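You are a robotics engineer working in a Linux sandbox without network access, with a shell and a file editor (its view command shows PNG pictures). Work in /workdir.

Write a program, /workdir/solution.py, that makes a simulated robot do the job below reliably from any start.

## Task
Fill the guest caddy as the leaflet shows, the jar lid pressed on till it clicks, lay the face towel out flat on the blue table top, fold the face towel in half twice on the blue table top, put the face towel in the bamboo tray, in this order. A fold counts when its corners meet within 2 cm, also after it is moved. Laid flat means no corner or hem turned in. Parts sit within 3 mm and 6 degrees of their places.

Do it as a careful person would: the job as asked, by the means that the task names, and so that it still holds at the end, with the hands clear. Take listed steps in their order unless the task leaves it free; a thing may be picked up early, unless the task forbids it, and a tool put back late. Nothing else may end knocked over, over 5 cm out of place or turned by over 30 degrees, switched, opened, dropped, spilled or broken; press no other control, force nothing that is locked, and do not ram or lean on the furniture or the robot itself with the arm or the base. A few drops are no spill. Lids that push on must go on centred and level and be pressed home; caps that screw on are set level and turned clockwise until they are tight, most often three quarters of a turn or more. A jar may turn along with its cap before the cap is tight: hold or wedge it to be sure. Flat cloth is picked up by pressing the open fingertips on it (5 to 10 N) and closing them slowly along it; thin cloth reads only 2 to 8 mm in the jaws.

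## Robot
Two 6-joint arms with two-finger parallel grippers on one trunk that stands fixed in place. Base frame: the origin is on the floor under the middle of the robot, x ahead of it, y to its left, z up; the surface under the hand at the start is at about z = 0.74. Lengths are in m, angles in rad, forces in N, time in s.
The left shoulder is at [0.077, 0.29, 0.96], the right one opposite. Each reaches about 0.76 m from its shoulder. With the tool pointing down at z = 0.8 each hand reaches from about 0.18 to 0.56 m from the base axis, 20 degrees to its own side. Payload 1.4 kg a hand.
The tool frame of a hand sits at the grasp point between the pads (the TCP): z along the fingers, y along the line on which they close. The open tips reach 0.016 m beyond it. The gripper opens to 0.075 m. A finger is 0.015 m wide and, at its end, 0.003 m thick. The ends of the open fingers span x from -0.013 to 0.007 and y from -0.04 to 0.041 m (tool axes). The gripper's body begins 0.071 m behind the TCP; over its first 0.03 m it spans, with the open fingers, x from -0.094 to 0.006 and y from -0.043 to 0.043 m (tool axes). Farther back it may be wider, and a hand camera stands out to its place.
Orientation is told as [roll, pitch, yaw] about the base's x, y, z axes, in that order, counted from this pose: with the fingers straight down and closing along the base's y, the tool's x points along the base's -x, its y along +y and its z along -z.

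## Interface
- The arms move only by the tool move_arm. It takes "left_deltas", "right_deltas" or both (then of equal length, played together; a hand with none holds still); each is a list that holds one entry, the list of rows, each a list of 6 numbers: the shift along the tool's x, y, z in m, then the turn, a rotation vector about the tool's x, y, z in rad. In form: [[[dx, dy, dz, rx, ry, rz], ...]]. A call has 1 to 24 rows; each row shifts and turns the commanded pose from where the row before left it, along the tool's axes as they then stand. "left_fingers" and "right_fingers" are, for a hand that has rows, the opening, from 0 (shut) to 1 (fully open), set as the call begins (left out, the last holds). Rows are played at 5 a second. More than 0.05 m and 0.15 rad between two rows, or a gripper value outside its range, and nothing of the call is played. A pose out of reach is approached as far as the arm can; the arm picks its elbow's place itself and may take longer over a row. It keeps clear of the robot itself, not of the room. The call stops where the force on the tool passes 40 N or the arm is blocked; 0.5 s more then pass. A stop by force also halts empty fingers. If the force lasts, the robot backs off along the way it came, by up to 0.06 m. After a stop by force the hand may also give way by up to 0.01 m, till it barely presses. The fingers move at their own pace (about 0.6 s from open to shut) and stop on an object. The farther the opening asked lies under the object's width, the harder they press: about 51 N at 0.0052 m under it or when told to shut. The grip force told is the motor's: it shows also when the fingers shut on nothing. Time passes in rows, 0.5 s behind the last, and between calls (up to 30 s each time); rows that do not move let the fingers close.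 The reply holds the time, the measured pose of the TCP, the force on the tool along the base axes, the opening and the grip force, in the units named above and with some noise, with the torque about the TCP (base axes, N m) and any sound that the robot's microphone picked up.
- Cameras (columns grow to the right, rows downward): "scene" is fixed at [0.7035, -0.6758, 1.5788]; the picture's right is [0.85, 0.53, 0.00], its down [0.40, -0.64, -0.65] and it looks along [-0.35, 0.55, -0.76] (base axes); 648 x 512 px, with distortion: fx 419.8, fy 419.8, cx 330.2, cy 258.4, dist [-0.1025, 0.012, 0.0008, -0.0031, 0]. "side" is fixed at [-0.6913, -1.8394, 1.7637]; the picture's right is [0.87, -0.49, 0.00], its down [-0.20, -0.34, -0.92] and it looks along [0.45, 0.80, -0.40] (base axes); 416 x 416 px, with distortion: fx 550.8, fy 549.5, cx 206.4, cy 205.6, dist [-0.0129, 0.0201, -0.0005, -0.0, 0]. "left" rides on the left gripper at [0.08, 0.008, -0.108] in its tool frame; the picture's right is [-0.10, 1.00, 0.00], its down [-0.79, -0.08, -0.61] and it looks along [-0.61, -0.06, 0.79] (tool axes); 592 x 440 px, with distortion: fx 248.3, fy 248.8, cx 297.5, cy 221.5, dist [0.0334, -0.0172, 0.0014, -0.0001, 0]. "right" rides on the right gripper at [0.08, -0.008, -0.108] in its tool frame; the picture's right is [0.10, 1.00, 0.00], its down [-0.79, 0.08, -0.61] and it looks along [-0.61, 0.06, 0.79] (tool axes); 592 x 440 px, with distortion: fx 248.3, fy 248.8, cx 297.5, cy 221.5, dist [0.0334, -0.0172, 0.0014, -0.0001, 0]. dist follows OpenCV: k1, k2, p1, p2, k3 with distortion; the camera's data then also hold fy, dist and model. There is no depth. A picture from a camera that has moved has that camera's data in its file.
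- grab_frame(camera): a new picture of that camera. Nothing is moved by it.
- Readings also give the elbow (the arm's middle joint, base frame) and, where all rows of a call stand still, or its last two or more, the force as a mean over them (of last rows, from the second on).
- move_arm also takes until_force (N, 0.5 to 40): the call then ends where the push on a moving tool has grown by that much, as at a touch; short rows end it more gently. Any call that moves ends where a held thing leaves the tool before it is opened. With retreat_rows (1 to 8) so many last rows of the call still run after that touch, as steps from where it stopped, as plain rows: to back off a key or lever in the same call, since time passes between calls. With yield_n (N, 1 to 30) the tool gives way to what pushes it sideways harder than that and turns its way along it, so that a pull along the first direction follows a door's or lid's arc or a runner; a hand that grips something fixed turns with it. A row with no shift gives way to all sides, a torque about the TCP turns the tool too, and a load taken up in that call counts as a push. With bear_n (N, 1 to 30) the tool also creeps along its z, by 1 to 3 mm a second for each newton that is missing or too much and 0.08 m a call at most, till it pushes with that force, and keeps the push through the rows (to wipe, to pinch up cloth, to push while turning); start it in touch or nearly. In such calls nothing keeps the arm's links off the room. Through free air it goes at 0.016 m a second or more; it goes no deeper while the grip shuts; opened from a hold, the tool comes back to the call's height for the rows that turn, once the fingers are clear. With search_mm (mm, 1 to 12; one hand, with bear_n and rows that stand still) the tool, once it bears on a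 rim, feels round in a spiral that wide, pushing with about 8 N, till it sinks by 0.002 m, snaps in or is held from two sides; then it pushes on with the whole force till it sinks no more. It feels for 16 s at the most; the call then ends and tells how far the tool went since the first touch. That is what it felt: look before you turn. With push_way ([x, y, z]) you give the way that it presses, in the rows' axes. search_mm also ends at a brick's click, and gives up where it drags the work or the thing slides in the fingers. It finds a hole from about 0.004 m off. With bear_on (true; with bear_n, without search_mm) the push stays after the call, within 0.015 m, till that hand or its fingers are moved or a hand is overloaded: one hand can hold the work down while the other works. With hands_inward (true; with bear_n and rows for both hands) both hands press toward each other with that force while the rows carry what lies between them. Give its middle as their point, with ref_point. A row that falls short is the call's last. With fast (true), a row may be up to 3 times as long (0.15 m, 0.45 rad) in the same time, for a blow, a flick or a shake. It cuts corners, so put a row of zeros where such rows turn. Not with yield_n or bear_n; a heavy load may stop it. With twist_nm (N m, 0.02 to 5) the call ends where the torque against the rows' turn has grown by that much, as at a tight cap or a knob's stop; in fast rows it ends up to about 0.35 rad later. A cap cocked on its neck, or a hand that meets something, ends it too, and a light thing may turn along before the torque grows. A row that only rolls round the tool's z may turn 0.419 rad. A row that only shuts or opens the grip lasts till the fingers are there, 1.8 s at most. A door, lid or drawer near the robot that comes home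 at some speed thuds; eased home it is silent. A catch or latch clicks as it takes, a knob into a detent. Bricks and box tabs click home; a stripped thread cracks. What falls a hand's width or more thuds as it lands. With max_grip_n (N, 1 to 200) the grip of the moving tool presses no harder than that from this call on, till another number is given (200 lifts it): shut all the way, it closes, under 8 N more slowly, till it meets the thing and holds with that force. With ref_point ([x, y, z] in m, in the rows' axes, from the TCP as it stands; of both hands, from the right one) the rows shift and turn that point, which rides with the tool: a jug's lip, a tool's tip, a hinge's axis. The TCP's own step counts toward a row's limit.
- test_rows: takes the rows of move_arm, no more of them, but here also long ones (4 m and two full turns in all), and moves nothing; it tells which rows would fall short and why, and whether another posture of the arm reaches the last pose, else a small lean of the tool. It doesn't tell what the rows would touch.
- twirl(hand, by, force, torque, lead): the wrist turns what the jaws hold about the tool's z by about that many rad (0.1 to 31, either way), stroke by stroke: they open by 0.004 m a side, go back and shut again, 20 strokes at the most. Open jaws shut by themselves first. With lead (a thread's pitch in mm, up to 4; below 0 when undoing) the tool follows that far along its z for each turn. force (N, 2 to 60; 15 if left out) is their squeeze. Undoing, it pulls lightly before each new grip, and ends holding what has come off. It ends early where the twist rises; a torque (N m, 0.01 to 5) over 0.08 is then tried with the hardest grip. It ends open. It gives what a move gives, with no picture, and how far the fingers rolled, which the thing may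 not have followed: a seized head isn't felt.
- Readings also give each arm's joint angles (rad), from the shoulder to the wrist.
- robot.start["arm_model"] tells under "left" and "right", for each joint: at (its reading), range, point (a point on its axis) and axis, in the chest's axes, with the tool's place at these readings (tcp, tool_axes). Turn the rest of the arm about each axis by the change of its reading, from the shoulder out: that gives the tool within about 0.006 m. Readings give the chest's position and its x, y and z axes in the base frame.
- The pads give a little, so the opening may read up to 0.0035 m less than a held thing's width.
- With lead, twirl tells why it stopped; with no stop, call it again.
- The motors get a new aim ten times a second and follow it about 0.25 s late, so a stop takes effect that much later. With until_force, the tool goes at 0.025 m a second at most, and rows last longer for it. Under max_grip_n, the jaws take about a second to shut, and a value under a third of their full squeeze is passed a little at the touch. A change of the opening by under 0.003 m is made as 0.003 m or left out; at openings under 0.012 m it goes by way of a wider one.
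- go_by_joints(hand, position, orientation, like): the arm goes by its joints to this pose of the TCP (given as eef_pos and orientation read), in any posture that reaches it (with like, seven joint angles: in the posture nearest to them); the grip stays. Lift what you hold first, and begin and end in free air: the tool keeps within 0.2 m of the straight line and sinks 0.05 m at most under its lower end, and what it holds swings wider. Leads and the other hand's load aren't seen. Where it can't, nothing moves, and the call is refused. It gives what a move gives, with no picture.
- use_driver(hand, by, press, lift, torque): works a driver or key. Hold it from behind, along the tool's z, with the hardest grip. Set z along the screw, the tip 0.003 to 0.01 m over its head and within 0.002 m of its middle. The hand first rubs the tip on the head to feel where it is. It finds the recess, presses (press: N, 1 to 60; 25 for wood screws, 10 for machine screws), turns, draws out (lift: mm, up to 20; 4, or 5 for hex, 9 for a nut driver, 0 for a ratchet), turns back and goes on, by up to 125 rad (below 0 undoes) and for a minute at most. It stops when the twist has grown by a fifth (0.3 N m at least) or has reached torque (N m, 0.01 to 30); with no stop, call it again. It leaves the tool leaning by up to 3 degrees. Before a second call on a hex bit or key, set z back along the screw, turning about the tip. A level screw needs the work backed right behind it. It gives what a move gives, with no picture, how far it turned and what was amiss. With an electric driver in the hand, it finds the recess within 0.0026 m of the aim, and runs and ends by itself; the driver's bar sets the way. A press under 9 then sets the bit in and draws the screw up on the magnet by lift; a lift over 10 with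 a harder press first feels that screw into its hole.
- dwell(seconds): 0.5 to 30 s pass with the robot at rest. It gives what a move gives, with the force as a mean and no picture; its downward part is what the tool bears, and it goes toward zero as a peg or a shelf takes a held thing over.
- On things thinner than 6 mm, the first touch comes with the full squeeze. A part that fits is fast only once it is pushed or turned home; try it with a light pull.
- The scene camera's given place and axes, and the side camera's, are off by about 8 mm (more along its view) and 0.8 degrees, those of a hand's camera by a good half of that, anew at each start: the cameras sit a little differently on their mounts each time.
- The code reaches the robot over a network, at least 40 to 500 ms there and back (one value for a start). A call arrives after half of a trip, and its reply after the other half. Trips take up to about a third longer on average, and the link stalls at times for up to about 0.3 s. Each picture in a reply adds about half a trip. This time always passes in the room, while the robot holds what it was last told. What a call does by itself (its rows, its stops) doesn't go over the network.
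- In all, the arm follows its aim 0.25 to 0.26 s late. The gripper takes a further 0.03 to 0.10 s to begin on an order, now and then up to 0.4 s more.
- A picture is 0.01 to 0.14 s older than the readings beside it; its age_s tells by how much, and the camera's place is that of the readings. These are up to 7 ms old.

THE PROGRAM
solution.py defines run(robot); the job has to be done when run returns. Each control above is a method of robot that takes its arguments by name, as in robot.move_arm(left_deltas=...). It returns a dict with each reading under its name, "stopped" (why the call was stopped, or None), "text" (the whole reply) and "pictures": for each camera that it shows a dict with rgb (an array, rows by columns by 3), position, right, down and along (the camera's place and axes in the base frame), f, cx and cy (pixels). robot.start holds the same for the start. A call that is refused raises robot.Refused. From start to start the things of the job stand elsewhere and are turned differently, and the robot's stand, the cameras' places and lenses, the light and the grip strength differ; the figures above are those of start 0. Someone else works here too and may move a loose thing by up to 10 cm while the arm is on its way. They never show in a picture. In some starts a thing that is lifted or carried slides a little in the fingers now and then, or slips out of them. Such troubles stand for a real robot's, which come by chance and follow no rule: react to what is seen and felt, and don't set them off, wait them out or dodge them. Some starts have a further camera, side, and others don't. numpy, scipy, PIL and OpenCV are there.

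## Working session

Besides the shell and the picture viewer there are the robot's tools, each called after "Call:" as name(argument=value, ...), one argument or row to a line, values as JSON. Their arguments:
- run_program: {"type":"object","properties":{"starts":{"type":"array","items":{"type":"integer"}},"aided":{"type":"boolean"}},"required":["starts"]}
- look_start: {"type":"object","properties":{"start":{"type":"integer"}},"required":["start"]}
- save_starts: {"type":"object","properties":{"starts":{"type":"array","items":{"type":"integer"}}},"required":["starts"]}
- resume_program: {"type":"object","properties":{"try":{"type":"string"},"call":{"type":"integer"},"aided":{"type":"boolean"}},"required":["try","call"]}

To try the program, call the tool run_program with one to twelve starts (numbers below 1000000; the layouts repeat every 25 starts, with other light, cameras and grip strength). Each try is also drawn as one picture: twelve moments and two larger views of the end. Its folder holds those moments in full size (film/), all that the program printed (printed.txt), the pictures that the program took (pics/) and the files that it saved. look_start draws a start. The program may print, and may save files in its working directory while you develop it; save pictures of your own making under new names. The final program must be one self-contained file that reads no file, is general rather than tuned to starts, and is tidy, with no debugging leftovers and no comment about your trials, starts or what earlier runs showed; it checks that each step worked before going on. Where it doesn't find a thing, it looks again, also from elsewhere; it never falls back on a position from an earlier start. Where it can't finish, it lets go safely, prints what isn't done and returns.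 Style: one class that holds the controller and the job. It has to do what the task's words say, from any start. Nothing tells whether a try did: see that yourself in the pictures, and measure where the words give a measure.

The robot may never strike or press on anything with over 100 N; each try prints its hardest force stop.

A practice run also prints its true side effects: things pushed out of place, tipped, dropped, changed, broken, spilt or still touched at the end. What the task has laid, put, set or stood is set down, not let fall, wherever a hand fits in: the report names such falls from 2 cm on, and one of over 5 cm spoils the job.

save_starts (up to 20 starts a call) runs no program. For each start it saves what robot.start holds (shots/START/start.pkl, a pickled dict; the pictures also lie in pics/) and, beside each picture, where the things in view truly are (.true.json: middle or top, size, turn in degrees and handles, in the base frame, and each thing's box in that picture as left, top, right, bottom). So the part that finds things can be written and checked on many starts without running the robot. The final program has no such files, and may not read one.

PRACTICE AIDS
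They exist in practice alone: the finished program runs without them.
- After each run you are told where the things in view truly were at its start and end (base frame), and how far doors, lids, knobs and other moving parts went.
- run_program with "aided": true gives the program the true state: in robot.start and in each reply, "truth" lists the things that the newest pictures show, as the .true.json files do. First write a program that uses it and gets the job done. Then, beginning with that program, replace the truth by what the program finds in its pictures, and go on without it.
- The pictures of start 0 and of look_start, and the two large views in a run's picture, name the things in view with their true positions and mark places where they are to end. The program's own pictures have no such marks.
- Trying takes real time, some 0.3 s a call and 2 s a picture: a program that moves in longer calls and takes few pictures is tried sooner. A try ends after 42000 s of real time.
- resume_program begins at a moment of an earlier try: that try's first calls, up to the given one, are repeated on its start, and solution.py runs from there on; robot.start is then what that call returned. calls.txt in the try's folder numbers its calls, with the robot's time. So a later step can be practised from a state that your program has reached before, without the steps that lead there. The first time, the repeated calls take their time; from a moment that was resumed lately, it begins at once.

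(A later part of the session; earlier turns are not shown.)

```bash
cd /workdir; grep -n "^def \|^class " dev/xr.py; sed -n '/^def flip3/,/^def [a-eg-z]/p' dev/xr.py | head -80; ls dev
```

```text
2:def snap(J, tag=None):
5:def tool_axes(yaw=0.0, pitch=0.0, roll=0.0):
7:def attitude(first, last, share):
10:def ridge_spot(J, hand, a, b, inset, bias=0.0, turn=0.0, pitch=None):
17:def ridge_sight(J, spots, opening):
23:def ridge_pinch(J, spots, opening, press, grip=50.0):
32:def ridge_lay(J, spots, middle, turn, sign, length=0.135, drag=0.03, low=0.018, high=0.02, roll=0.7, back=0.02, rel_open=0.03, pitches=None):
53:def foldA(J, sq, middle, turn, sign, opening=0.042, press=6.0, inset=0.02, bias=0.0, **k):
58:def foldB(J, q, turn, sign, opening=0.045, press=6.0, inset=0.017, bias=0.0, pitch=0.62, **k):
66:def flip2(J, opening=0.045, press=6.0, inset=0.03, across=0.065, height=0.09, roll0=0.0, roll=0.85, low=0.025, short=0.045, back=0.025, pitch=0.0, rel_open=0.035):
85:def low_pose(xy, z, yaw, pitch, roll, opening):
89:def scoop(J, hand, edge, way, stages, press=5.0, pitch=0.0, grip=50.0, looks=False):
113:def lab(J, hand, end, across=0.055, **k):
123:def flip3(J, across=0.06, height=0.095, roll=0.55, low=0.016, short=0.012, pitch=0.45, rel_open=0.024, out=((0.014, 0.008), (0.035, 0.05)), **k):
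142:def transfer(J, way, inw, across=0.05, pitch=0.0, roll=0.6, **k):
155:def strip_truth(J):
161:def twist(J, hand, c0, c1, angle, press=4.0, opening=0.07, yaw0=None):
169:def layers(J, tag, way):
173:def transferA(J, crease, way, stages, press=5.0, roll=0.6, low=0.025, length=0.13, drag=0.02, margin=0.035, side=0.0, rel_open=0.03):
184:def foldC(J, q, crease, sign, open1=0.045, open2=0.06, press=6.0, press2=3.0, inset1=0.012, inset2=0.025, bias=0.0, pitch=0.62, lift=0.05, inward=0.0, z2=0.008, stop=False, **k):
198:def foldD(J, q, sign, stages=((.075, .035), (.075, 0.0)), press=6.0, inset=0.02, bias=0.0, pitch=0.62, hem='left', stop=False, **k):
215:def zig(J, q, grips, opening=0.048, roll=0.25, press=7.0, L=0.285, drag=0.04, over=0.165, radius=0.135, low=0.02, put_roll=0.5, F=None, hang_pitch=None, short=0.0, rel_open=0.024):
def flip3(J, across=0.06, height=0.095, roll=0.55, low=0.016, short=0.012, pitch=0.45, rel_open=0.024, out=((0.014, 0.008), (0.035, 0.05)), **k):
    hand = 'right'
    t = tw(J)[:, :2]; L, R = t[t[:, 1].argsort()[2:]], t[t[:, 1].argsort()[:2]]
    way = unit(R.mean(0) - L.mean(0))
    inw = turned_left(way); inw = inw * np.sign(inw @ (np.array(J.robot.thing('face towel')['centre'][:2]) - t.mean(0)))
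    edge = L[np.argmin(L @ way)] + across * inw
    J.park('left')
    yaw, sg = scoop(J, hand, edge, way, pitch=pitch, **k); t = snap(J, 'pinched')[:, :2]
    L, R = t[t[:, 1].argsort()[2:]], t[t[:, 1].argsort()[:2]]
    goal = R.mean(0) + ((J.tip(hand)[:2] - L.mean(0)) @ inw) * inw - short * way
    line = arc(J.tip(hand), at(goal, TABLE + low), height); r0 = sg * k['stages'][-1][1]
    rolls = r0 + (roll - r0) * np.linspace(0, 1, 25)
    poses = [tip_at(p, p[2], tool_axes(yaw, pitch, r)) for p, r in zip(line, rolls)]
    for a, b, tag in ((1, 7, 'up'), (7, 14, 'top'), (14, 21, 'over'), (21, 25, 'laid')):
        J.go(hand, *poses[a:b], step=0.02); snap(J, tag)
    J.look(hand)
    J.grip({hand: rel_open}, rows=2); snap(J, 'landing'); p, ax = poses[-1]
    J.go(hand, *[(p + at(f * way, z), ax) for f, z in out], step=0.01); snap(J, 'free'); J.look(hand)
    return way, inw, yaw
def transfer(J, way, inw, across=0.05, pitch=0.0, roll=0.6, **k):
base.py
build.sh
cam.py
colstat.py
e1.py
e2.py
e3.py
ed.py
errm.py
f2.py
fits.pkl
harness.py
hp.py
ld.py
lg.sh
lib.py
montage.py
pics.py
rs.py
see.sh
seq.sh
sim.py
smoke.py
snaps.sh
spy.py
src_old_api
stack.py
t_a.py
t_arms.py
t_cl.py
t_cl2.py
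t_dry.py
t_err.py
t_filt.py
t_fing.py
t_flip.py
t_fric.py
t_kp.py
t_lay.py
t_leaf.py
t_pe.py
t_pin.py
t_plan.py
t_plan2.py
t_room.py
t_sc.py
t_self.py
t_self2.py
t_self3.py
t_top.py
t_tp.py
t_tr.py
t_tr2.py
t_tw.py
t_two.py
v0.py
x1.py
x10.py
x11.py
x12.py
x13.py
x14.py
x2.py
x3.py
x4.py
x5.py
x6.py
x7.py
x8.py
x9.py
xc.py
xr.py
xt.py
xw.py
```

```bash
cd /workdir; sed -n 85,122p dev/xr.py; sed -n 142,154p dev/xr.py; cat dev/f2.py dev/seq.sh dev/lg.sh; cat dev/t_dry.py; cat dev/spy.py; cat dev/harness.py | head -80
```

```text
def low_pose(xy, z, yaw, pitch, roll, opening):
    """pose with the inner edge of the lower finger's end at xy, z"""
    axes = tool_axes(yaw, pitch, roll)
    return at(xy, z) - axes @ (TIP + [0, -np.sign(roll) * opening / 2, 0]), axes
def scoop(J, hand, edge, way, stages, press=5.0, pitch=0.0, grip=50.0, looks=False):
    """stages: opening, roll, place of the low tip (from the edge), its height"""
    yaw = wrap(heading(turned_left(way)) - J.bearing(hand, edge), np.pi) + J.bearing(hand, edge)
    sg = np.sign(way @ yawed(yaw)[:2, 1])
    def P(o, r, far, z=0.0): return low_pose(edge + far * way, TABLE + z, yaw, pitch, sg * r, max(o, 0.004))
    first = stages[0][:3]
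    J.travel({hand: P(*first, 0.05)}, first[0])
    J.look(hand)
    J.go(hand, P(*first, 0.015), step=0.02); J.settle(hand, P(*first, 0.015))
    J.go(hand, P(*first), step=0.008, press=press, rest=1)
    def tell(tag):
        p, ax = J.pose(hand); w = J.reading[hand + '_opening']; t = p + ax @ (TIP + [0, -sg * w / 2, 0])
        log(tag, 'low tip', im([(t[:2] - edge) @ way, t[2] - TABLE]), 'jaws', mm(w), 'F', J.force(hand).round(0).tolist())
        if looks: J.look(hand)
    tell('down')
    for st in stages[1:]:
        if len(st) > 4:
            J.go(hand, P(*st[:4]), step=st[4], opening=st[0], max_grip_n=grip)
        else:
            q = reach(J.true_arm(hand), *P(*st))[0]
            aim = q + J.give(hand, q, -press * UP)
            J.play({hand: [J.aims[hand] + s * (aim - J.aims[hand]) for s in (0.2, 0.4, 0.6, 0.8, 1.0)]}, {hand: st[0]}, max_grip_n=grip)
        tell('stage')
    return yaw, sg
def lab(J, hand, end, across=0.055, **k):
    t = tw(J)[:, :2]; L, R = t[t[:, 1].argsort()[2:]], t[t[:, 1].argsort()[:2]]
    way = unit(R.mean(0) - L.mean(0)) * (1 if end == 'L' else -1); mine = L if end == 'L' else R
    inw = turned_left(way); inw = inw * np.sign(inw @ (np.array(J.robot.thing('face towel')['centre'][:2]) - t.mean(0)))
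    edge = mine[np.argmin(mine @ way)] + across * inw
    yaw, sg = scoop(J, hand, edge, way, **k); snap(J, 'pinched')
    p, ax = J.pose(hand)
    J.go(hand, (p + at(0.02 * way, 0.06), ax), step=0.01); J.look(hand); J.grip({hand: 0.0}, rows=12); t = snap(J); t = t[np.argsort(-t[:, 2])[:2]]; log('HELD', mm(J.reading[hand + '_opening']), 'corners along fingers', im((J.tip(hand) - t) @ ax[:, 2]), 'up', im(t[:, 2] - J.tip(hand)[2]))
    J.go(hand, (p + at(-0.012 * way, 0.003), ax), step=0.01)
    J.grip({hand: 0.03}, rows=2); J.go(hand, (p + at(-0.04 * way, 0.01), ax), (p + at(-0.04 * way, 0.06), ax), step=0.01); snap(J, 'free')
def transfer(J, way, inw, across=0.05, pitch=0.0, roll=0.6, **k):
    hand = 'right'; t = tw(J)[:, :2]
    edge = t.mean(0) + ((t - t.mean(0)) @ way).max() * way + across * inw
    yaw, sg = scoop(J, hand, edge, -way, pitch=pitch, **k); snap(J, 'pinched')
    p, ax = J.pose(hand); tip = J.tip(hand)
    tray = J.things['tray'].p; end = at(tray[:2] + [-0.068, 0.075 - across], TABLE + 0.025); fw = np.array([1.0, 0, 0])
    def P(tip, y, r): return tip_at(tip, tip[2], tool_axes(y, pitch, r))
    J.go(hand, P(tip + at(-0.02 * way, 0.06), yaw, 0.4), P(tip + at(-0.07 * way, 0.14), yaw, 0.3), P(tip + at(-0.1 * way, 0.19), yaw, 0.2), step=0.015); snap(J, 'hang'); J.look(hand)
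    end = at(tray[:2] + [-0.068, -(0.075 - across) * np.sign(inw @ turned_left(way)) * -1], TABLE + 0.025); y2 = -np.pi / 2
    J.go(hand, P(at(end + 0.15 * fw, TABLE + 0.19), y2, 0.3), step=0.02, rest=2); snap(J, 'over')
    J.go(hand, *[P(at(end + f * fw, TABLE + z), y2, r) for f, z, r in ((.15, .16, .3), (.115, .115, .4), (.05, .06, .55), (.02, .035, roll), (0, .027, roll))], step=0.012); snap(J, 'laid'); J.look(hand)
    J.grip({hand: 0.03}, rows=2); p, ax = J.pose(hand)
    J.go(hand, (p - 0.02 * fw + 0.015 * UP, ax), (p - 0.035 * fw + 0.06 * UP, ax), step=0.01); snap(J, 'free'); J.look(hand)
"f2.py RUN [starts]: corners through the second fold, ordered held B, held A, free B, free A"
import sys,re,glob,numpy as np,ast
for d in sorted(glob.glob(f'/workdir/runs/{sys.argv[1]}_start*')):
    s=d.split('start')[1]
    if sys.argv[2:] and s not in sys.argv[2:]: continue
    L=open(d+'/log.txt').read().split('\n'); order=None; last=None
    for l in L:
        if 'VARIANT' in l: var=l.split('VARIANT ')[1].replace(' ','')
        m=re.match(r'\[(\d+) \d+\] (\S+) (\[\[.*?\]\]) open .*wide (\d+) \[.*?, (.*?)\] (.*)',l)
        if m:
            c=np.array(ast.literal_eval(m[3]))
            if m[2] in('look',): last=c
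            if order is not None and m[2].startswith(('f2','tray')): print('  ',m[1],m[2],' '.join('%d,%d,%d'%(x,y,z-740) for x,y,z in c[order]),'w',m[4],'j',m[5],m[6].replace(' ','')[1:-1])
        if 'STEP f2' in l:
            o=np.argsort(last[:,1]); h=sorted(o[:2],key=lambda i:-last[i,2]); f=[next(j for j in o[2:] if (j-i)%2) for i in h]; order=h+f
            print(s,var if 'var' in dir() else '','\n   strip',' '.join('%d,%d,%d'%(x,y,z-740) for x,y,z in last[order]))
        if 'STEP lay' in l or 'LAY' in l or 'STEP shake' in l: order=None
        if order is not None and (' near r' in l or 'TROUBLE' in l): print('     ',l.replace(', ',',')[:80])
#!/bin/bash
# seq.sh RUN: one line per start with the steps and how open the towel lay after each
for d in /workdir/runs/${1}_start*; do echo -n "${d##*start}: "; grep -E '^\[[0-9]+ [0-9]+\] ([a-z0-9]+\.end|END|TROUBLE [a-z0-9]+ )' $d/log.txt | grep -v 'TROUBLE in' | sed -E 's/^\[([0-9]+) [0-9]+\] (f2|tray)\.end .*wide ([0-9]+).*/\2@\1(w\3)/; s/^\[([0-9]+) [0-9]+\] f1\.end .*near \[([0-9, ]+)\].*/f1@\1(\2)/; s/^\[([0-9]+) [0-9]+\] ([a-z0-9]+)\.end .*open ([0-9.]+) .*/\2@\1(\3)/; s/^\[[0-9 ]+\] TROUBLE.*/!/; s/^\[[0-9 ]+\] END.*wide ([0-9]+).*/END(w\1)/; s/, /,/g' | tr '\n' ' '; echo; done
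#!/bin/bash
# lg.sh RUN pattern width starts...
r=$1; pat=$2; w=$3; shift 3
for d in /workdir/runs/${r}_start*; do s=${d##*start}; if [ $# -gt 0 ] && [[ ! " $* " =~ " $s " ]]; then continue; fi; echo "== $s"; grep -E "$pat" $d/log.txt | sed 's/array//g; s/np.float64//g; s/, /,/g' | cut -c1-$w; done
from t_flip import *
import traceback
def dry(J):
    "perfect kinematic tracking; notes leans and gaps"
    J.reading=dict(J.reading); J.notes=[]; J.gap=1; J.rows_n=0
    def play(aims,fingers=None,**o):
        for i in range(len(next(iter(aims.values())))):
            for h,a in aims.items(): J.aims[h]=np.array(a[i])
            J.gap=min(J.gap,arms_gap(J.arms,J.aims,.03)); J.rows_n+=1
        for h in aims:
            q=J.aims[h]; p,ax=forward(J.arms[h],q)[:2]
            J.reading[h+'_eef_pos']=p; J.reading[h+'_orientation']=Rotation.from_matrix(ax@DOWN).as_euler('xyz')
            full=np.array(J.reading[h+'_joint angles'],float); full[J.arms[h].used]=q; J.reading[h+'_joint angles']=full
        for h,w in (fingers or {}).items(): J.reading[h+'_opening']=max(w,.004)
    J.play=play; J.look=lambda h:Record(landmarks=['tray','caddy']); J.give=lambda h,q,f:np.zeros(6)
    al=J.aloft
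    def aloft(h,tips,atts):
        r=al(h,tips,atts); lean=max(norm(rotvec(a@tool_axes(*t).T)) for (p,a),t in zip(r,atts))
        bad=sum(not J.reaches(h,p,opening=.01) for p in r)
        if lean>.05 or bad: J.notes.append('%s%d:%.1f%s'%(h[0],J.step,lean,'!%d'%bad if bad else ''))
        J.step+=1; return r
    J.aloft=aloft
    sp=J.spot
    def spot(h,*a,**k):
        r=sp(h,*a,**k); J.notes.append('%s p%s'%(h[0],r and r.attitude[1])); return r
    J.spot=spot
import lib
LAG[:]=0
square_corner=lambda v,c,z=0:c.xy
GuestCaddyJob.scoop.__globals__['square_corner']=square_corner
if __name__=='__main__':
  for s in [int(a) for a in sys.argv[1:]] or [1,2,3,5,7,12,14,17,18,19,21,22]:
    J=full_job(s); dry(J); sq=J.towel_place(); pts=sq; print(s,'front %.3f'%J.table_front,'near',sq[0],sq[1])
    for f in (J.fold_once,J.fold_again,J.put_in_tray):
        J.notes=[];J.step=0;J.gap=1;J.rows_n=0;t0=time.time()
        try: pts=f(pts,sq); pts=np.roll(pts,-np.argmin(pts@[1,-1]),0)
        except Trouble as e: J.notes.append('TROUBLE %s'%e)
        print('   ',f.__name__[:9],' '.join(J.notes),'gap %.3f rows %d cpu %.1f'%(J.gap,J.rows_n,time.time()-t0))
        if 'TROUBLE' in ''.join(J.notes): break
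        J.park('left','right')

TRUE_NAME = dict(dish='soap dish', soap='guest soap', jar='balm jar', lid='jar lid', bottle='lotion bottle', mug='tooth mug', caddy='guest caddy', tray='bamboo tray')
def mm(v): return np.round(np.asarray(v) * 1000, 1).tolist()
def true_of(J, name):
    t = next((t for t in J.robot.truth or [] if t['name'] == TRUE_NAME[name] and 'centre' in t), None)
    return t and (np.array([*t['centre'][:2], t['foot_top_z'][0]]), np.radians(t['yaw'] + 90), t['tilt'])
def versus(J, name):
    t, th = true_of(J, name), J.things.get(name)
    if not t or not th: return f'{name} none'
    per = SHAPES[name].period
    return f"{name} {mm(th.p - t[0])}" + (' %.1fdeg' % np.degrees(wrap(heading(th.axes[:, 0]) - t[1], min(per, np.pi))) if per else '')
def in_seat(J, name):
    t, c = true_of(J, name), true_of(J, 'caddy')
    if not t or not c: return 'no truth'
    return f"true rel seat {mm((t[0] - c[0]) @ yawed(c[1]) - [0, SEATS[name][0], SEATS[name][1]])} yaw {np.degrees(wrap(t[1] - c[1], np.pi)):.0f} tilt {t[2]}"
def spy(name, say):
    if not hasattr(GuestCaddyJob, name): return
    f = getattr(GuestCaddyJob, name)
    def g(self, *a, **k):
        try: r = f(self, *a, **k)
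        except Trouble as e:
            if not getattr(e, 'told', 0): log('TROUBLE in', name, e); e.told = 1
            raise
        try: s = say(self, r, *a, **k)
        except Exception as e: s = 'spy error %r' % e
        if s is not None: log(name, s)
        return r
    setattr(GuestCaddyJob, name, g)
def short(r): return r and {k: np.round(v, 3).tolist() for k, v in vars(r).items() if isinstance(v, (float, int, np.floating))}
spy('find', lambda J, r, names, *a, **k: [versus(J, n) for n in J.things] + [J.table_front, [v.landmarks for v in r]])
spy('see_part', lambda J, r, views, n, *a: f'{n} ' + ('%.2f' % J.things[n].score if r else 'NOT FOUND'))
spy('fit_part', lambda J, r, v, n: f'{versus(J, n)} share {r.share:.2f} n {r.count} {v.landmarks}')
spy('plan_hold', lambda J, r, n, *a, **k: f'{n} {short(r)}')
spy('see_held', lambda J, r, v, n: f'{n} twist {mm(r.twist[:3] @ v.tool)} {mm(r.twist[3:] @ v.tool)} share {r.share:.2f} n {r.count} {v.landmarks} est rel seat {mm((r.p - J.seat(n).p) @ J.seat(n).axes)} {in_seat(J, n)}')
spy('settle', lambda J, r, h, pose, *a, **k: f'err {mm(J.pose(h)[0] - pose[0])} ' + ''.join(in_seat(J, n) for n in J.held))
spy('grip', lambda J, r, o, *a, **k: [(J.reading[h + '_opening'], J.reading[h + '_finger_force']) for h in o])
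spy('go', lambda J, r, h, *p, **k: f"press {k['press']} err {mm(J.pose(h)[0] - p[-1][0])} F {J.force(h)} " + ''.join(in_seat(J, n) for n in J.held) if k.get('press') else None)
spy('play', lambda J, r, aims, *a, **k: 'SEARCH ' + ''.join(in_seat(J, n) for n in J.held) if 'search_mm' in k else None)
spy('travel', lambda J, r, *a, **k: None)
spy('pick', lambda J, r, n, *a, **k: None)
spy('insert', lambda J, r, n, *a, **k: f'DONE {n} {in_seat(J, n)} {versus(J, "caddy")}')
STATES = {}
_look = GuestCaddyJob.look
def look(self, hand):
    STATES[_T[1] + 1] = pickle.dumps({k: v for k, v in vars(self).items() if k not in ('robot', 'arms') and k != 'reading'} | {'reading': {k: v for k, v in self.reading.items() if k not in ('pictures', 'text')}})
    pickle.dump(STATES, open('states.pkl', 'wb'))
    return _look(self, hand)
GuestCaddyJob.look = look


# ============================================================================ DEV HARNESS
import pickle, time, traceback, inspect
np.set_printoptions(precision=3, suppress=True, linewidth=200)
_LOG = open('log.txt', 'w')
_T = [0.0, 0]; EXTRA = {}
def log(*a):
    print('[%d %.0f]' % (_T[1], _T[0]), *a, file=_LOG, flush=True)
class Tap:
    def __init__(s, robot):
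        s.r = robot; s.start = robot.start; s.Refused = robot.Refused; s.calls = []; s.truth = robot.start.get('truth')
    def __getattr__(s, name):
        f = getattr(s.r, name)
        def call(**kw):
            t0 = time.process_time()
            r = f(**kw)
            _T[1] += 1; _T[0] = r.get('time_s', _T[0])
            if r.get('truth'): s.truth = r['truth']
            rr = dict(r)
            if r.get('pictures'):
                rr['pictures'] = {c: {**p, 'rgb': cv2.imencode('.png', np.ascontiguousarray(p['rgb']))[1]} for c, p in r['pictures'].items()}
            s.calls.append((name, kw, rr))
            if r.get('stopped'): log('STOP', r['stopped'])
            for line in r['text'].split('\n'):
                if 'heard' in line or 'first touch' in line or 'out of reach' in line: log('TEXT', line[:300])
            return r
        return call
    def thing(s, name):
        return next((t for t in s.truth or [] if t['name'] == name), None)
def tapped(main):
    def run(robot):
        tap = Tap(robot)
        try:
            main(tap)
        except Exception:
            log(traceback.format_exc()); print(traceback.format_exc()[-90:])
        pickle.dump(dict(start=robot.start, calls=tap.calls, **EXTRA), open('log.pkl', 'wb'))
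    return run
```

```bash
cd /workdir; cat src/10_geom.py src/20_shapes.py; cat dev/lib.py; cat dev/smoke.py
```

```text
# ---------------------------------------------------------------------------- geometry

DOWN = np.diag([-1.0, 1.0, -1.0])


def rot(vector):
    return cv2.Rodrigues(np.array(vector, float))[0]


def rotvec(matrix):
    return Rotation.from_matrix(matrix).as_rotvec()


def yawed(angle):
    return rot([0.0, 0.0, angle])


def tool_axes(yaw=0.0, pitch=0.0, roll=0.0):
    """Axes of a hand that faces the way of yaw; its fingers point ahead by pitch, left by roll."""
    return yawed(yaw) @ rot([roll, 0.0, 0.0]) @ rot([0.0, -pitch, 0.0]) @ DOWN


def heading(vector):
    return float(np.arctan2(vector[1], vector[0]))


def wrap(angle, period=2 * np.pi):
    return (angle + period / 2) % period - period / 2


def norm(vector):
    return np.linalg.norm(vector, axis=-1)


def unit(vector):
    return vector / np.maximum(norm(vector), 1e-12)[..., None]


def skew(v):
    return np.array([[0.0, -v[2], v[1]], [v[2], 0.0, -v[0]], [-v[1], v[0], 0.0]])


def at(xy, z):
    return np.array([xy[0], xy[1], z], float)


def turned_left(xy):
    return np.stack([-xy[..., 1], xy[..., 0]], -1)


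def ring(half_x, half_y, corner, z, count=32):
    """Points round a rectangle with rounded corners; a circle where all three sizes agree."""
    angles = (np.arange(count) + 0.5) * 2 * np.pi / count
    way = np.column_stack([np.cos(angles), np.sin(angles)])
    xy = np.sign(way) * [half_x - corner, half_y - corner] + corner * way
    return np.column_stack([xy, np.full(count, z)])


def circle(radius, z):
    return ring(radius, radius, radius, z)


def resampled(points, step, closed=True):
    """Evenly spread points along a polyline, and its direction at each."""
    ends = np.roll(points, -1, 0) if closed else points[1:]
    starts = points[:len(ends)]
    lengths = norm(ends - starts)
    run = np.concatenate([[0.0], np.cumsum(lengths)])
    where = np.arange(step / 2, run[-1], step)
    i = np.searchsorted(run, where, side="right") - 1
    ways = unit(ends - starts)[i]
    return starts[i] + ways * (where - run[i])[:, None], ways


def chain(model, chest):
    """The arm's six joints as lines in the base frame."""
    used = [i for i, axis in enumerate(model["axis"]) if any(axis)]
    return Record(
        used=used, zero=np.array(model["at"])[used], limits=np.array(model["range"])[used],
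        points=np.array(model["point"])[used] + chest, axes=unit(np.array(model["axis"])[used]),
        tcp=np.array(model["tcp"]) + chest, tool=rot(rotvec(np.array(model["tool_axes"]).T)))


def forward(arm, q):
    """TCP, tool axes, joint points and joint axes at the angles q."""
    turn, shift = np.eye(3), np.zeros(3)
    points, axes = np.empty((6, 3)), np.empty((6, 3))
    for i in range(6):
        points[i], axes[i] = turn @ arm.points[i] + shift, turn @ arm.axes[i]
        turn = turn @ rot(arm.axes[i] * (q[i] - arm.zero[i]))
        shift = points[i] - turn @ arm.points[i]
    return turn @ arm.tcp + shift, turn @ arm.tool, points, axes


def jacobian(tcp, points, axes):
    """Turn and shift of the TCP (six rows) for each joint (six columns)."""
    return np.vstack([axes.T, np.cross(axes, tcp - points).T])


def inverse(arm, p, axes, q, margin=0.0):
    """Joint angles for a pose, starting from q, and by how much they miss it."""
    weight = np.array([0.3, 0.3, 0.3, 1.0, 1.0, 1.0])
    low, high = arm.limits[:, 0] + margin, arm.limits[:, 1] - margin
    miss = np.inf
    for _ in range(40):
        tcp, tool, points, lines = forward(arm, q)
        error = weight * np.concatenate([cv2.Rodrigues(axes @ tool.T)[0].ravel(), p - tcp])
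        before, miss = miss, norm(error)
        if miss < 5e-5 or abs(before - miss) < 1e-3 * miss:
            break
        slope = weight[:, None] * jacobian(tcp, points, lines)
        step = np.linalg.solve(slope.T @ slope + 1e-4 * np.eye(6), slope.T @ error)
        q = np.clip(q + step * min(1.0, 0.5 / np.abs(step).max()), low, high)
    return q, miss


def reach(arm, p, axes, margin=0.0):
    """Like inverse, from the arm's usual posture turned towards the pose."""
    swing = heading(p - arm.points[0]) - heading(arm.tcp - arm.points[0])
    q = arm.zero.copy()
    q[0] += swing * arm.axes[0, 2]
    q[5] = wrap(q[5] + (heading(axes[:, 1]) - heading(arm.tool[:, 1]) - swing) * arm.axes[5, 2])
    return inverse(arm, p, axes, q, margin)


# ---------------------------------------------------------------------------- the things

# Colours as log(red / green) and log(blue / green), counted from the table's, with their spread.
COLOURS = {
    "table": (0.0, 0.0, 0.075, 0.075), "white": (0.125, -0.16, 0.09, 0.11),
    "wood": (0.3, -0.53, 0.17, 0.24), "towel": (0.32, -1.15, 0.25, 0.33),
    "pink": (0.45, -0.04, 0.19, 0.16), "purple": (0.38, 0.38, 0.22, 0.22),
    "teal": (-0.65, -0.09, 0.42, 0.17), "green": (-0.28, -0.54, 0.22, 0.27),
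}


def shape(colours, bodies, size, lines=(), period=None):
    """A thing as convex bodies (their corners), with edges that are bright on their left side.

    size is half its length along x and y, and its height; period is the least turn that
    leaves it looking the same, or None for a round thing.
    """
    edges = [resampled(line, 0.004) for line in lines] or [(np.empty((0, 3)), np.empty((0, 3)))]
    return Record(colours=colours, bodies=[np.vstack(body) for body in bodies], period=period,
                  size=np.array(size), edges=np.vstack([e[0] for e in edges]),
                  ways=np.vstack([e[1] for e in edges]))


# Where each part belongs: along the caddy's y, and the height of its foot over the table.
SEATS = {"dish": (-0.0315, 0.008), "soap": (-0.0315, 0.022), "jar": (0.0335, 0.008),
         "lid": (0.0335, 0.050), "bottle": (-0.0945, 0.008), "mug": (0.0935, 0.008)}
RECESSES = {"dish": (0.0367, 0.0267, 0.0005), "jar": (0.0226,) * 3, "bottle": (0.0167,) * 3,
            "mug": (0.0247,) * 3}
SHAPES = {
    "caddy": shape(["wood"], [[ring(0.048, 0.13, 0.0, z, 4) for z in (0.0, 0.022)]],
                   (0.048, 0.13, 0.022), period=2 * np.pi,
                   lines=[ring(0.048, 0.13, 0.0, 0.022, 4)]
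                   + [ring(*size, 0.0205)[::-1] + [0, SEATS[part][0], 0]
                      for part, size in RECESSES.items()]),
    "tray": shape(["wood"], [[ring(0.105, 0.105, 0.011, z) for z in (0.0, 0.022)]],
                  (0.105, 0.105, 0.022), period=np.pi / 2,
                  lines=[ring(0.105, 0.105, 0.011, 0.022), ring(0.1, 0.1, 0.007, 0.022)[::-1]]),
    "dish": shape(["white"], [[ring(0.036, 0.026, 0.003, z, 16) for z in (0.001, 0.0255)]],
                  (0.036, 0.026, 0.026), period=np.pi),
    "soap": shape(["pink"], [[ring(0.028 - d, 0.0185 - d, 0.005 - d, z, 16) for d, z in
                              ((0.003, 0.0), (0.0, 0.004), (0.0, 0.018), (0.003, 0.022))]],
                  (0.028, 0.0185, 0.022), period=np.pi),
    "jar": shape(["white"], [[circle(0.0218, 0.001), circle(0.0218, 0.043)],
                             [circle(0.0195, 0.043), circle(0.0195, 0.054)]],
                 (0.022, 0.022, 0.054)),
    "lid": shape(["purple"], [[circle(0.023, 0.0), circle(0.023, 0.015)]], (0.023, 0.023, 0.015)),
    "bottle": shape(["green", "white"], [[circle(0.0158, 0.0), circle(0.0158, 0.066)],
                                         [circle(0.01, 0.07), circle(0.01, 0.089)]],
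                    (0.016, 0.016, 0.089)),
    "mug": shape(["teal"], [[circle(0.024, 0.0), circle(0.027, 0.085)]], (0.027, 0.027, 0.085)),
}


def hold(name, height, width, depth, bed=("caddy",), force=25.0):
    """How a part is held: the height of the fingers' ends over its foot and its width there;
    how deep it goes into its seat, and what the fingers may come near to there."""
    return Record(height=height, width=width, depth=depth, bed=bed, force=force,
                  rise=SHAPES[name].size[2] - height + 0.03)


HOLDS = {"dish": hold("dish", 0.016, 0.052, 0.014),
         "soap": hold("soap", 0.011, 0.037, 0.012, ("caddy", "dish")),
         "jar": hold("jar", 0.028, 0.044, 0.014),
         "lid": hold("lid", 0.004, 0.046, 0.012, ("jar",)),
         "bottle": hold("bottle", 0.042, 0.032, 0.014),
         "mug": hold("mug", 0.064, 0.053, 0.014)}

# The open finger on the side of +y as its camera sees it: up the back, over the tip, down the pad.
FINGER_LINE = np.array([
    [0.006, 0.0523, -0.0289], [0.006, 0.0478, -0.0189], [0.006, 0.0444, -0.0089],
    [0.006, 0.0428, 0.0011], [0.007, 0.0401, 0.0111], [0.0072, 0.0375, 0.0111],
    [-0.007, 0.0375, 0.0111], [-0.0146, 0.0375, 0.0031], [-0.0275, 0.0376, -0.0149]])


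def on_table(x, y):
    return 0.12 < x < 0.85 and -0.8 < y < 0.7
import glob,sys,pickle,json,os,time
sys.path.insert(0,'/workdir/dev')
open('/tmp/all.py','w').write(''.join(open(_f).read() for _f in sorted(glob.glob('/workdir/src/*.py'))))
exec(compile(open('/tmp/all.py').read(),'/tmp/all.py','exec'))
from cam import load, truth
from montage import montage
np.set_printoptions(precision=2,suppress=True,linewidth=200)
NAMES={'soap dish':'dish','guest soap':'soap','balm jar':'jar','jar lid':'lid','lotion bottle':'bottle','tooth mug':'mug','guest caddy':'caddy','bamboo tray':'tray','leaflet':'leaflet'}
def rpy(o): return Rotation.from_euler('xyz',o).as_matrix()@DOWN
def bgr(v): return np.ascontiguousarray(np.clip(v['rgb'] if isinstance(v,dict) else v.rgb,0,255).astype(np.uint8)[...,::-1])
def true_pose(t):
    return np.array([t['centre'][0],t['centre'][1],t['foot_top_z'][0]]),yawed(np.radians(t['yaw']+90))
def big(v,s=3): return cv2.resize(bgr(v),None,fx=s,fy=s,interpolation=cv2.INTER_CUBIC)
def dots(o,uv,s=3,col=(0,0,255),r=1):
    for a in np.reshape(uv,(-1,2)):
        if np.abs(a).max()<5000: cv2.circle(o,tuple(((a+0.5)*s-0.5).round().astype(int).tolist()),r,col,-1)

def log(*a): print(*a)
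def run_log(r):
    D=pickle.load(open(glob.glob(f'/workdir/runs/{r}/log.pkl')[0],'rb'))
    for n,kw,rr in D['calls']:
        for p in (rr.get('pictures') or {}).values(): p['rgb']=cv2.imdecode(p['rgb'],1)
    return D
class Fake:
    def __init__(s,start): s.start=start
    def grab_frame(s,camera): return s.r
def replay(r,upto=None):
    "yields (call number, job, view, reply) for each hand picture"
    D=run_log(r); rb=Fake(D['start']); J=GuestCaddyJob(rb)
    for i,(n,kw,rr) in enumerate(D['calls'][:upto]):
        if n=='grab_frame':
            if kw['camera'] in HANDS: rb.r=rr; yield i+1,J,J.look(kw['camera']),rr
        elif 'left_eef_pos' in rr: J.reading=rr
def top(views,c,half=0.25,z=0.744,s=1000):
    g=np.moveaxis(np.mgrid[c[0]+half:c[0]-half:-1/s,c[1]+half:c[1]-half:-1/s],0,-1)
    ims=[sample(v.rgb,project(v,np.dstack([g,np.full(g.shape[:2],z)]))) for v in views]
    o=np.ascontiguousarray(np.max(ims,0).astype(np.uint8)[...,::-1])
    return o,(lambda p:((np.array(c[:2])+half-np.array(p)[...,:2])*s)[...,::-1])
def towel_truth(rr): return next((t for t in rr.get('truth') or [] if t['name']=='face towel'),None)
def draw_cloth(views,cl,t=None,half=0.22):
    o,px=top(views,cl.middle,half)
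    dots(o,px(cl.points[cl.seen][::4]),1,(0,255,0),0); dots(o,px(cl.points[~cl.seen][::4]),1,(0,0,255),1)
    for c in cloth_corners(cl):
        cv2.line(o,tuple(px(c.xy).astype(int).tolist()),tuple(px(c.xy+.03*c.inward).astype(int).tolist()),(255,0,0),2); cv2.putText(o,'%.1f'%c.doubt,tuple((px(c.xy-.01*c.inward)+[-20,0]).astype(int).tolist()),0,.4,(120,0,0),1)
    H=hems(cl)[:2]
    for k,h in enumerate(H):
        a,b=[px(e.xy).astype(int) for e in h.ends]; cv2.line(o,tuple(a.tolist()),tuple(b.tolist()),(255,0,255),2-k); cv2.putText(o,'%.1f'%h.doubt,tuple(((a+b)//2).tolist()),0,.5,(0,0,0),2)
    if t:
        for i,c in enumerate(t['own_corners']): dots(o,px(c),1,(0,0,255),3); cv2.putText(o,str(i),tuple((px(c)+4).astype(int).tolist()),0,.5,(0,0,255),1)
    return o
def layout(s):
    T={}
    for k in (s%25+25,s%25):
        if k<40: T.update(truth(k))
    return T
class Replayer:
    "feeds a run's logged replies to the present code, whatever it asks; stops at the first call of another kind"
    Refused=RuntimeError
    def __init__(s,r): s.D=run_log(r); s.start=s.D['start']; s.i=0
def states(r):
    return pickle.load(open(f'/workdir/runs/{r}/states.pkl','rb'))
def job_at(D,S,k):
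    "the job as it was just before grab_frame call k, with a robot that returns that picture"
    J=GuestCaddyJob.__new__(GuestCaddyJob); vars(J).update(pickle.loads(S[k])); J.robot=Fake(D['start']); J.robot.r=D['calls'][k-1][2]
    if 'arms' not in D: D['arms']=GuestCaddyJob(J.robot).arms
    J.arms=D['arms']; return J
def restore(r,call,D=None):
    D=D or run_log(r); J=job_at(D,states(r),call)
    return J,D['calls'][call-1][1]['camera'],J.robot.r
def overlay(J,v,s=2,crop=(0,300)):
    o=big(v,s)
    for n,t in J.things.items():
        if n in J.held: g=J.held[n]; t=Record(p=v.tcp+v.tool@g.p,axes=v.tool@g.axes)
        if overlap(v,n,v.dark.astype(np.float32),v.dark*0,t.p,t.axes)[1]<.05: continue
        pts=bright_edges(v,n,t.p,t.axes)[0] if len(SHAPES[n].edges) else outline(v,n,t.p,t.axes)[0]
        dots(o,project(v,pts),s,(0,0,255) if n in J.held else (255,0,0),1)
    return o[crop[0]*s:crop[1]*s]
import sys,os,pickle,cv2,numpy as np
D=pickle.load(open('/workdir/runs/%s/log.pkl'%(sys.argv[1] if len(sys.argv)>1 else '015_start1'),'rb'))
os.makedirs('/tmp/smoke_start1',exist_ok=True); os.chdir('/tmp/smoke_start1')
for n,kw,rr in D['calls']:
    for p in (rr.get('pictures') or {}).values(): p['rgb']=cv2.imdecode(p['rgb'],1)
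class R:
    Refused=RuntimeError; start=D['start']; i=0; n=0
    def __getattr__(s,name):
        def call(**kw):
            s.n+=1
            if s.n>int(sys.argv[2] if len(sys.argv)>2 else 45): raise SystemError('smoke done')
            j=next(j for j in range(s.i,len(D['calls'])) if D['calls'][j][0]==name and D['calls'][j][1].get('camera')==kw.get('camera'))
            if kw.get('camera')!='scene': s.i=j+1
            return D['calls'][j][2]
        return call
g={}; exec(compile(open('/workdir/solution.py').read(),'solution.py','exec'),g); g['run'](R())
print(os.popen('cut -c1-170 log.txt | grep -v "^  " | tail -12').read())
```

```bash
cd /workdir; grep -n -A8 "^def arc" dev/src_old_api/*.py dev/x*.py | head -30; cat dev/t_flip.py | head -40; cat dev/ed.py; cat dev/t_sc.py; cat dev/pics.py
```

```text
dev/src_old_api/35_cloth.py:181:def arc(first, last, height):
dev/src_old_api/35_cloth.py-182-    shares = np.linspace(0.0, 1.0, 25)
dev/src_old_api/35_cloth.py-183-    return first + np.outer(shares, last - first) + np.outer(np.sin(np.pi * shares), height * UP)
from t_plan import *
def ta(yaw,pitch,roll): return yawed(yaw) @ rot([roll, 0.0, 0.0]) @ rot([0.0, -pitch, 0.0]) @ DOWN
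def full_job(s):
    J,T=true_job(s)
    for n in SEATS: J.things[n]=J.seat(n)
    if 'tray' not in J.things: J.things['tray']=Record(p=J.things['caddy'].p+[-.075,-.66,0],axes=np.eye(3))
    return J
def ok(J,xy,z,yaw,pitch,roll,o=.04,hand='right',but=()):
    pose=tip_at(xy,z,ta(yaw,pitch,roll))
    if hand_points(*pose,o)[:len(HAND_BODY),2].min()<.748: return 'T'
    if not J.reaches(hand,pose,raised(pose,.04),opening=o): return 'r'
    if gaps(hand_points(*pose,o),J.solids(*but)).min()<.005: return 's'
    return '.'
if __name__=='__main__':
  for s in [1,2,3,5,7,12,14,18,19,21,22]:
    J=full_job(s); sq=J.towel_place(); a=heading(sq[3]-sq[0]); ax=yawed(a)[:2,:2]
    print(s,'front %.3f'%J.table_front,'near',sq[0],sq[1],'yaw %.1f'%a)
    for turn in (0,.3):
      R=yawed(a+turn)[:2,:2]; mid=(sq[0]+sq[1])/2+ax[:,0]*(.075+.147*np.sin(turn)); out=[]
      for off in (.02,):
        L,Rr=mid+R@[off,.147],mid+R@[off,-.147]
        for p in (0,.15,.3,.45,.6):
            out.append('%.2f %s%s%s%s'%(p,ok(J,L,.745,a+turn,p,-.25),ok(J,L,.745,a+turn,p,-.45),ok(J,mid+R@[off,0],.84,a+turn,p,.2),ok(J,Rr,.755,a+turn,p,.8)))
      t=J.things['tray'].p
      print('   turn',turn,' | '.join(out),' tray',[ok(J,t[:2]+[.02,-.065],.765,0,p,.6,.02,but=['tray']) for p in (0,.2,.4)])
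def edit(p,*pairs):
    p='/workdir/'+p; s=open(p).read()
    for pr in pairs:
        if len(pr)==2:
            assert s.count(pr[0])>=1,(p,pr[0]); s=s.replace(*pr)
        else:
            a=s.index(pr[0]); b=s.index(pr[1],a+1) if pr[1] else len(s); s=s[:a]+pr[2]+s[b:]
    open(p,'w').write(s)
# t_sc.py cols size RUN_start:call ... : crops of the last scene (or cam) picture at or before a call, centred on the towel, with true corners
from lib import *
cols,size=int(sys.argv[1]),int(sys.argv[2]); ims=[];labs=[];C={}
for a in sys.argv[3:]:
    r,n,cam=(a.split(':')+['scene'])[:3]; r=r.replace('_','_start')
    if r not in C: C[r]=run_log(r)['calls']
    rr=next(x[2] for x in C[r][int(n)-1::-1] if x[0]=='grab_frame' and x[1]['camera']==cam); v=make_view(rr['pictures'][cam]); t=towel_truth(rr)
    px=project(v,np.array(t['own_corners'])); c=np.array(t.get('centre') or t['middle']); m=project(v,c); s=size/max(np.ptp(px,axis=0).max()*1.25+50,0.3*v.matrix[0,0]/norm(c-v.place))
    M=np.array([[s,0,size/2-s*m[0]],[0,s,size/2-s*m[1]]]); o=cv2.warpAffine(bgr(rr['pictures'][cam]),M,(size,size),flags=cv2.INTER_CUBIC)
    if os.environ.get('MK'):
      for i,p in enumerate(px*s+M[:,2]): dots(o,p,1,(0,0,255),2); cv2.putText(o,str(i),tuple((p+4).astype(int).tolist()),0,.5,(0,0,255),1)
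    ims.append(o); labs.append(a)
montage(ims,cols,'view/a.png',1.0,None,labs)
# usage: pics.py run cols scale crop(x0,y0,x1,y1 or -) call numbers (my own count) or run:number
from lib import *
r,cols,sc,crop=sys.argv[1:5]; crop=None if crop=='-' else [int(x) for x in crop.split(',')]
ims=[];labs=[];C={}
for n in sys.argv[5:]:
    rr,n=(n.split(':') if ':' in n else (r,n))
    if rr not in C: C[rr]=run_log(rr)['calls']
    n=int(n); n=n-1 if n>0 else n
    for c,p in C[rr][n][2]['pictures'].items(): ims.append(bgr(p)); labs.append(f'{rr} {n+1} {c}')
montage(ims,int(cols),'view/a.png',float(sc),crop,labs)
```

```bash
cd /workdir; dev/lg.sh 046 'see_towel|LAY|lay.end|look ' 210 1 32 65 | head -60
```

```text
== 1
[18 28] look [[580,-107,743],[553,-245,743],[546,-296,744],[394,-121,749]] open 0.31 near [141,51,51,187] wide 232 [74.9,74.9] []
[18 28] see_towel neat [] seen 1.00 area 0.0316 [[362,-148],[437,-288],[570,-295],[617,-115]] sides [158,133,186,257] missing [26,16,11,13] misfit 36 hems [0.1,7.3,7.5]
[18 28] LAY {'left': ([405,-141],[-1.77,0.45],[-1.59,0.0]),'right': ([549,-302],[1.7,0.0],[-0.01,0.0])}
[40 71] lay.end [[592,-25,743],[529,-244,743],[277,-293,743],[306,-10,751]] open 0.96 near [228,228,257,284] wide 414 [29.6,30.0] []
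[52 95] look [[592,-25,743],[529,-244,743],[277,-293,743],[306,-10,751]] open 0.96 near [228,228,257,284] wide 414 [74.9,74.9] []
[52 95] see_towel neat [] seen 1.00 area 0.0827 [[304,-10],[280,-306],[576,-304],[593,-31]] sides [297,296,274,289] missing [3,10,31,4] misfit 23 hems [0.4,0.5,2.5]
[52 95] LAY {'left': ([316,-26],[-1.64,0.0],[-1.59,0.0]),'right': ([291,-284],[-0.17,0.0],[-0.01,0.0])}
[69 133] lay.end [[587,-9,743],[569,-307,743],[286,-279,748],[295,2,752]] open 0.99 near [292,284,281,281] wide 413 [30.0,29.6] []
[79 159] look [[587,-9,743],[569,-307,743],[286,-279,748],[295,2,752]] open 0.99 near [292,284,281,281] wide 413 [74.9,74.9] []
[79 159] see_towel neat [] seen 1.00 area 0.0854 [[291,7],[286,-283],[572,-320],[581,-16]] sides [290,288,304,291] missing [7,1,15,1] misfit 11 hems [0.2,0.5,1.1]
[79 159] LAY {'left': ([307,-12],[-1.58,0.0],[-1.59,0.0]),'right': ([296,-272],[-0.12,0.0],[-0.01,0.0])}
[95 199] lay.end [[584,0,743],[572,-297,743],[287,-281,749],[288,2,750]] open 0.99 near [296,285,283,283] wide 412 [30.0,29.6] []
[105 225] look [[584,0,743],[572,-297,743],[287,-281,749],[288,2,750]] open 0.99 near [296,285,283,283] wide 412 [74.9,74.9] []
[105 225] see_towel neat [0] seen 1.00 area 0.0853 [[287,5],[289,-285],[575,-306],[581,-6]] sides [290,287,299,295] missing [5,1,10,5] misfit 7 hems [0.1,0.1,0.3]
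[130 269] look [[459,4,751],[454,-293,745],[444,-296,743],[450,0,743]] open 0.51 near [10,10,10,10] wide 300 [74.9,74.9] []
[130 269] see_towel neat [1] seen 1.00 area 0.0445 [[315,9],[310,-294],[459,-300],[461,4]] sides [303,149,303,146] missing [2,8,9,3] misfit 7 hems [0.4,0.9]
[159 320] look [[469,-270,743],[458,-275,746],[290,-219,743],[438,-175,743]] open 0.27 near [12,12,154,100] wide 186 [74.9,74.9] []
[159 320] see_towel neat [] seen 1.00 area 0.0208 [[302,-161],[303,-274],[460,-278],[469,-126]] sides [113,157,152,170] missing [13,27,4,7] misfit 20 hems [4.1,5.1,5.2]
[159 320] LAY {'left': ([456,-146],[-1.57,0.6],[0.01,0.0]),'right': ([350,-272],[-1.28,0.0],[-1.56,0.0])}
[176 355] lay.end [[412,16,743],[405,-19,749],[317,-238,743],[448,-279,747]] open 0.47 near [36,36,137,137] wide 297 [30.4,29.6] []
[183 372] look [[412,16,743],[405,-19,749],[317,-238,743],[448,-279,747]] open 0.47 near [36,36,137,137] wide 297 [74.9,74.9] []
[183 372] see_towel neat [1] seen 1.00 area 0.0414 [[279,-16],[321,-296],[458,-288],[420,14]] sides [283,138,304,144] missing [1,3,6,10] misfit 15 hems [0.3,1.1]
[183 372] LAY {'left': ([281,-29],[-1.37,0.0],[-1.59,0.0]),'right': ([327,-285],[0.16,0.0],[-0.01,0.0])}
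[201 412] lay.end [[449,-4,743],[421,-48,748],[269,-234,743],[411,-300,743]] open 0.5 near [52,52,157,157] wide 298 [29.6,30.0] []
[208 427] look [[449,-4,743],[421,-48,748],[269,-234,743],[411,-300,743]] open 0.5 near [52,52,157,157] wide 298 [74.9,74.9] []
[208 427] see_towel neat [1] seen 0.99 area 0.0431 [[305,9],[278,-291],[418,-311],[450,-9]] sides [301,141,303,146] missing [4,10,6,4] misfit 15 hems [0.4,2.6]
    cloth = self.see_towel(points,CLOTH + (0.0,0.003,0.008,0.012)[brought])
== 32
[27 58] look [[523,-179,743],[472,-318,743],[454,-372,747],[342,-162,749]] open 0.35 near [148,57,57,182] wide 238 [75.0,75.0] []
[27 58] see_towel neat [] seen 1.00 area 0.0285 [[312,-172],[362,-344],[502,-344],[541,-200]] sides [179,139,149,231] missing [24,19,7,1] misfit 24 hems [1.2,5.7,6.3]
[27 58] LAY {'left': ([350,-181],[-1.91,0.45],[-1.59,0.0]),'right': ([442,-354],[-0.07,0.0],[-1.56,0.0])}
[43 95] lay.end [[542,-36,743],[528,-315,743],[252,-333,748],[256,-48,751]] open 1.0 near [279,277,277,285] wide 415 [30.3,30.4] []
[53 122] look [[542,-36,743],[528,-315,743],[252,-333,748],[256,-48,751]] open 1.0 near [279,277,277,285] wide 415 [74.8,74.8] []
[53 122] see_towel neat [] seen 1.00 area 0.0867 [[255,-43],[247,-337],[549,-335],[544,-39]] sides [294,302,295,289] missing [3,5,17,3] misfit 12 hems [0.3,0.3,1.8]
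[53 122] LAY {'left': ([267,-58],[-1.53,0.0],[-1.59,0.0]),'right': ([263,-321],[1.58,0.0],[1.59,0.0])}
[70 161] lay.end [[535,-23,743],[532,-301,743],[256,-331,749],[241,-43,747]] open 1.0 near [278,278,278,288] wide 416 [29.9,30.4] []
[80 187] look [[535,-23,743],[532,-301,743],[256,-331,749],[241,-43,747]] open 1.0 near [278,278,278,288] wide 416 [75.0,75.0] []
[80 187] see_towel neat [] seen 1.00 area 0.0870 [[243,-41],[256,-334],[553,-319],[537,-23]] sides [293,297,297,294] missing [1,3,17,5] misfit 12 hems [0.0,0.2,1.7]
[80 187] LAY {'left': ([255,-54],[-1.5,0.0],[-1.59,0.0]),'right': ([268,-318],[1.58,0.0],[1.59,0.0])}
[93 224] lay.end [[499,-29,743],[509,-324,743],[254,-331,749],[244,-42,745]] open 0.94 near [255,255,255,255] wide 389 [29.8,29.6] []
[103 249] look [[499,-29,743],[509,-324,743],[254,-331,749],[244,-42,745]] open 0.94 near [255,255,255,255] wide 389 [75.0,75.0] []
[103 249] see_towel neat [] seen 1.00 area 0.0809 [[247,-42],[255,-335],[530,-325],[521,-29]] sides [293,275,296,274] missing [0,3,4,4] misfit 4 hems [0.1,0.2,0.8]
[103 249] LAY {'left': ([257,-54],[-1.55,0.0],[-1.59,0.0]),'right': ([266,-319],[1.54,0.0],[1.59,0.0])}
[117 286] lay.end [[502,-32,743],[511,-326,743],[254,-331,748],[251,-45,747]] open 0.93 near [251,257,257,251] wide 388 [29.9,29.6] []
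[127 312] look [[502,-32,743],[511,-326,743],[254,-331,748],[251,-45,747]] open 0.93 near [251,257,257,251] wide 388 [74.6,75.0] []
[127 312] see_towel neat [] seen 1.00 area 0.0802 [[254,-44],[255,-335],[532,-327],[524,-31]] sides [291,277,296,270] missing [1,3,4,4] misfit 4 hems [0.1,0.4,0.8]
[127 312] LAY {'left': ([263,-57],[-1.49,0.0],[-1.59,0.0]),'right': ([267,-319],[1.53,0.0],[1.59,0.0])}
[143 352] lay.end [[537,-25,743],[551,-322,743],[256,-333,747],[245,-46,747]] open 1.0 near [293,295,287,287] wide 417 [29.8,30.4] []
[153 377] look [[537,-25,743],[551,-322,743],[256,-333,747],[245,-46,747]] open 1.0 near [293,295,287,287] wide 417 [75.0,75.0] []
[153 377] see_towel neat [0] seen 1.00 area 0.0864 [[248,-44],[258,-337],[553,-322],[540,-26]] sides [293,295,296,293] missing [2,3,4,5] misfit 4 hems [0.0,0.1,0.2]
[164 395] look [[537,-25,743],[551,-322,743],[256,-333,747],[245,-46,747]] open 1.0 near [293,295,287,287] wide 417 [75.0,75.0] []
[164 395] see_towel neat [0] seen 1.00 area 0.0860 [[246,-45],[256,-337],[549,-323],[537,-28]] sides [293,294,295,292] missing [1,1,5,6] misfit 4 hems [0.1,0.1,0.2]
[177 420] look [[537,-25,743],[551,-322,743],[256,-333,747],[245,-46,747]] open 1.0 near [293,295,287,287] wide 417 [75.0,75.0] []
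[177 420] see_towel neat [0] seen 1.00 area 0.0863 [[246,-45],[257,-338],[552,-321],[538,-26]] sides [293,296,295,292] missing [1,1,5,6] misfit 5 hems [0.0,0.2,0.2]
    cloth = self.see_towel(points,CLOTH + (0.0,0.003,0.008,0.012)[brought])
== 65
[18 28] look [[451,113,743],[476,-32,743],[484,-84,749],[282,40,748]] open 0.35 near [147,53,53,184] wide 237 [74.9,74.9] []
[18 28] see_towel neat [] seen 1.00 area 0.0297 [[259,19],[347,-93],[508,-59],[483,108]] sides [142,164,168,241] missing [22,11,22,0] misfit 26 hems [0.4,4.2,4.2]
[18 28] LAY {'left': ([294,31],[0.27,0.0],[0.01,-0.2]),'right': ([467,-75],[0.51,0.15],[-1.56,-0.4])}
```

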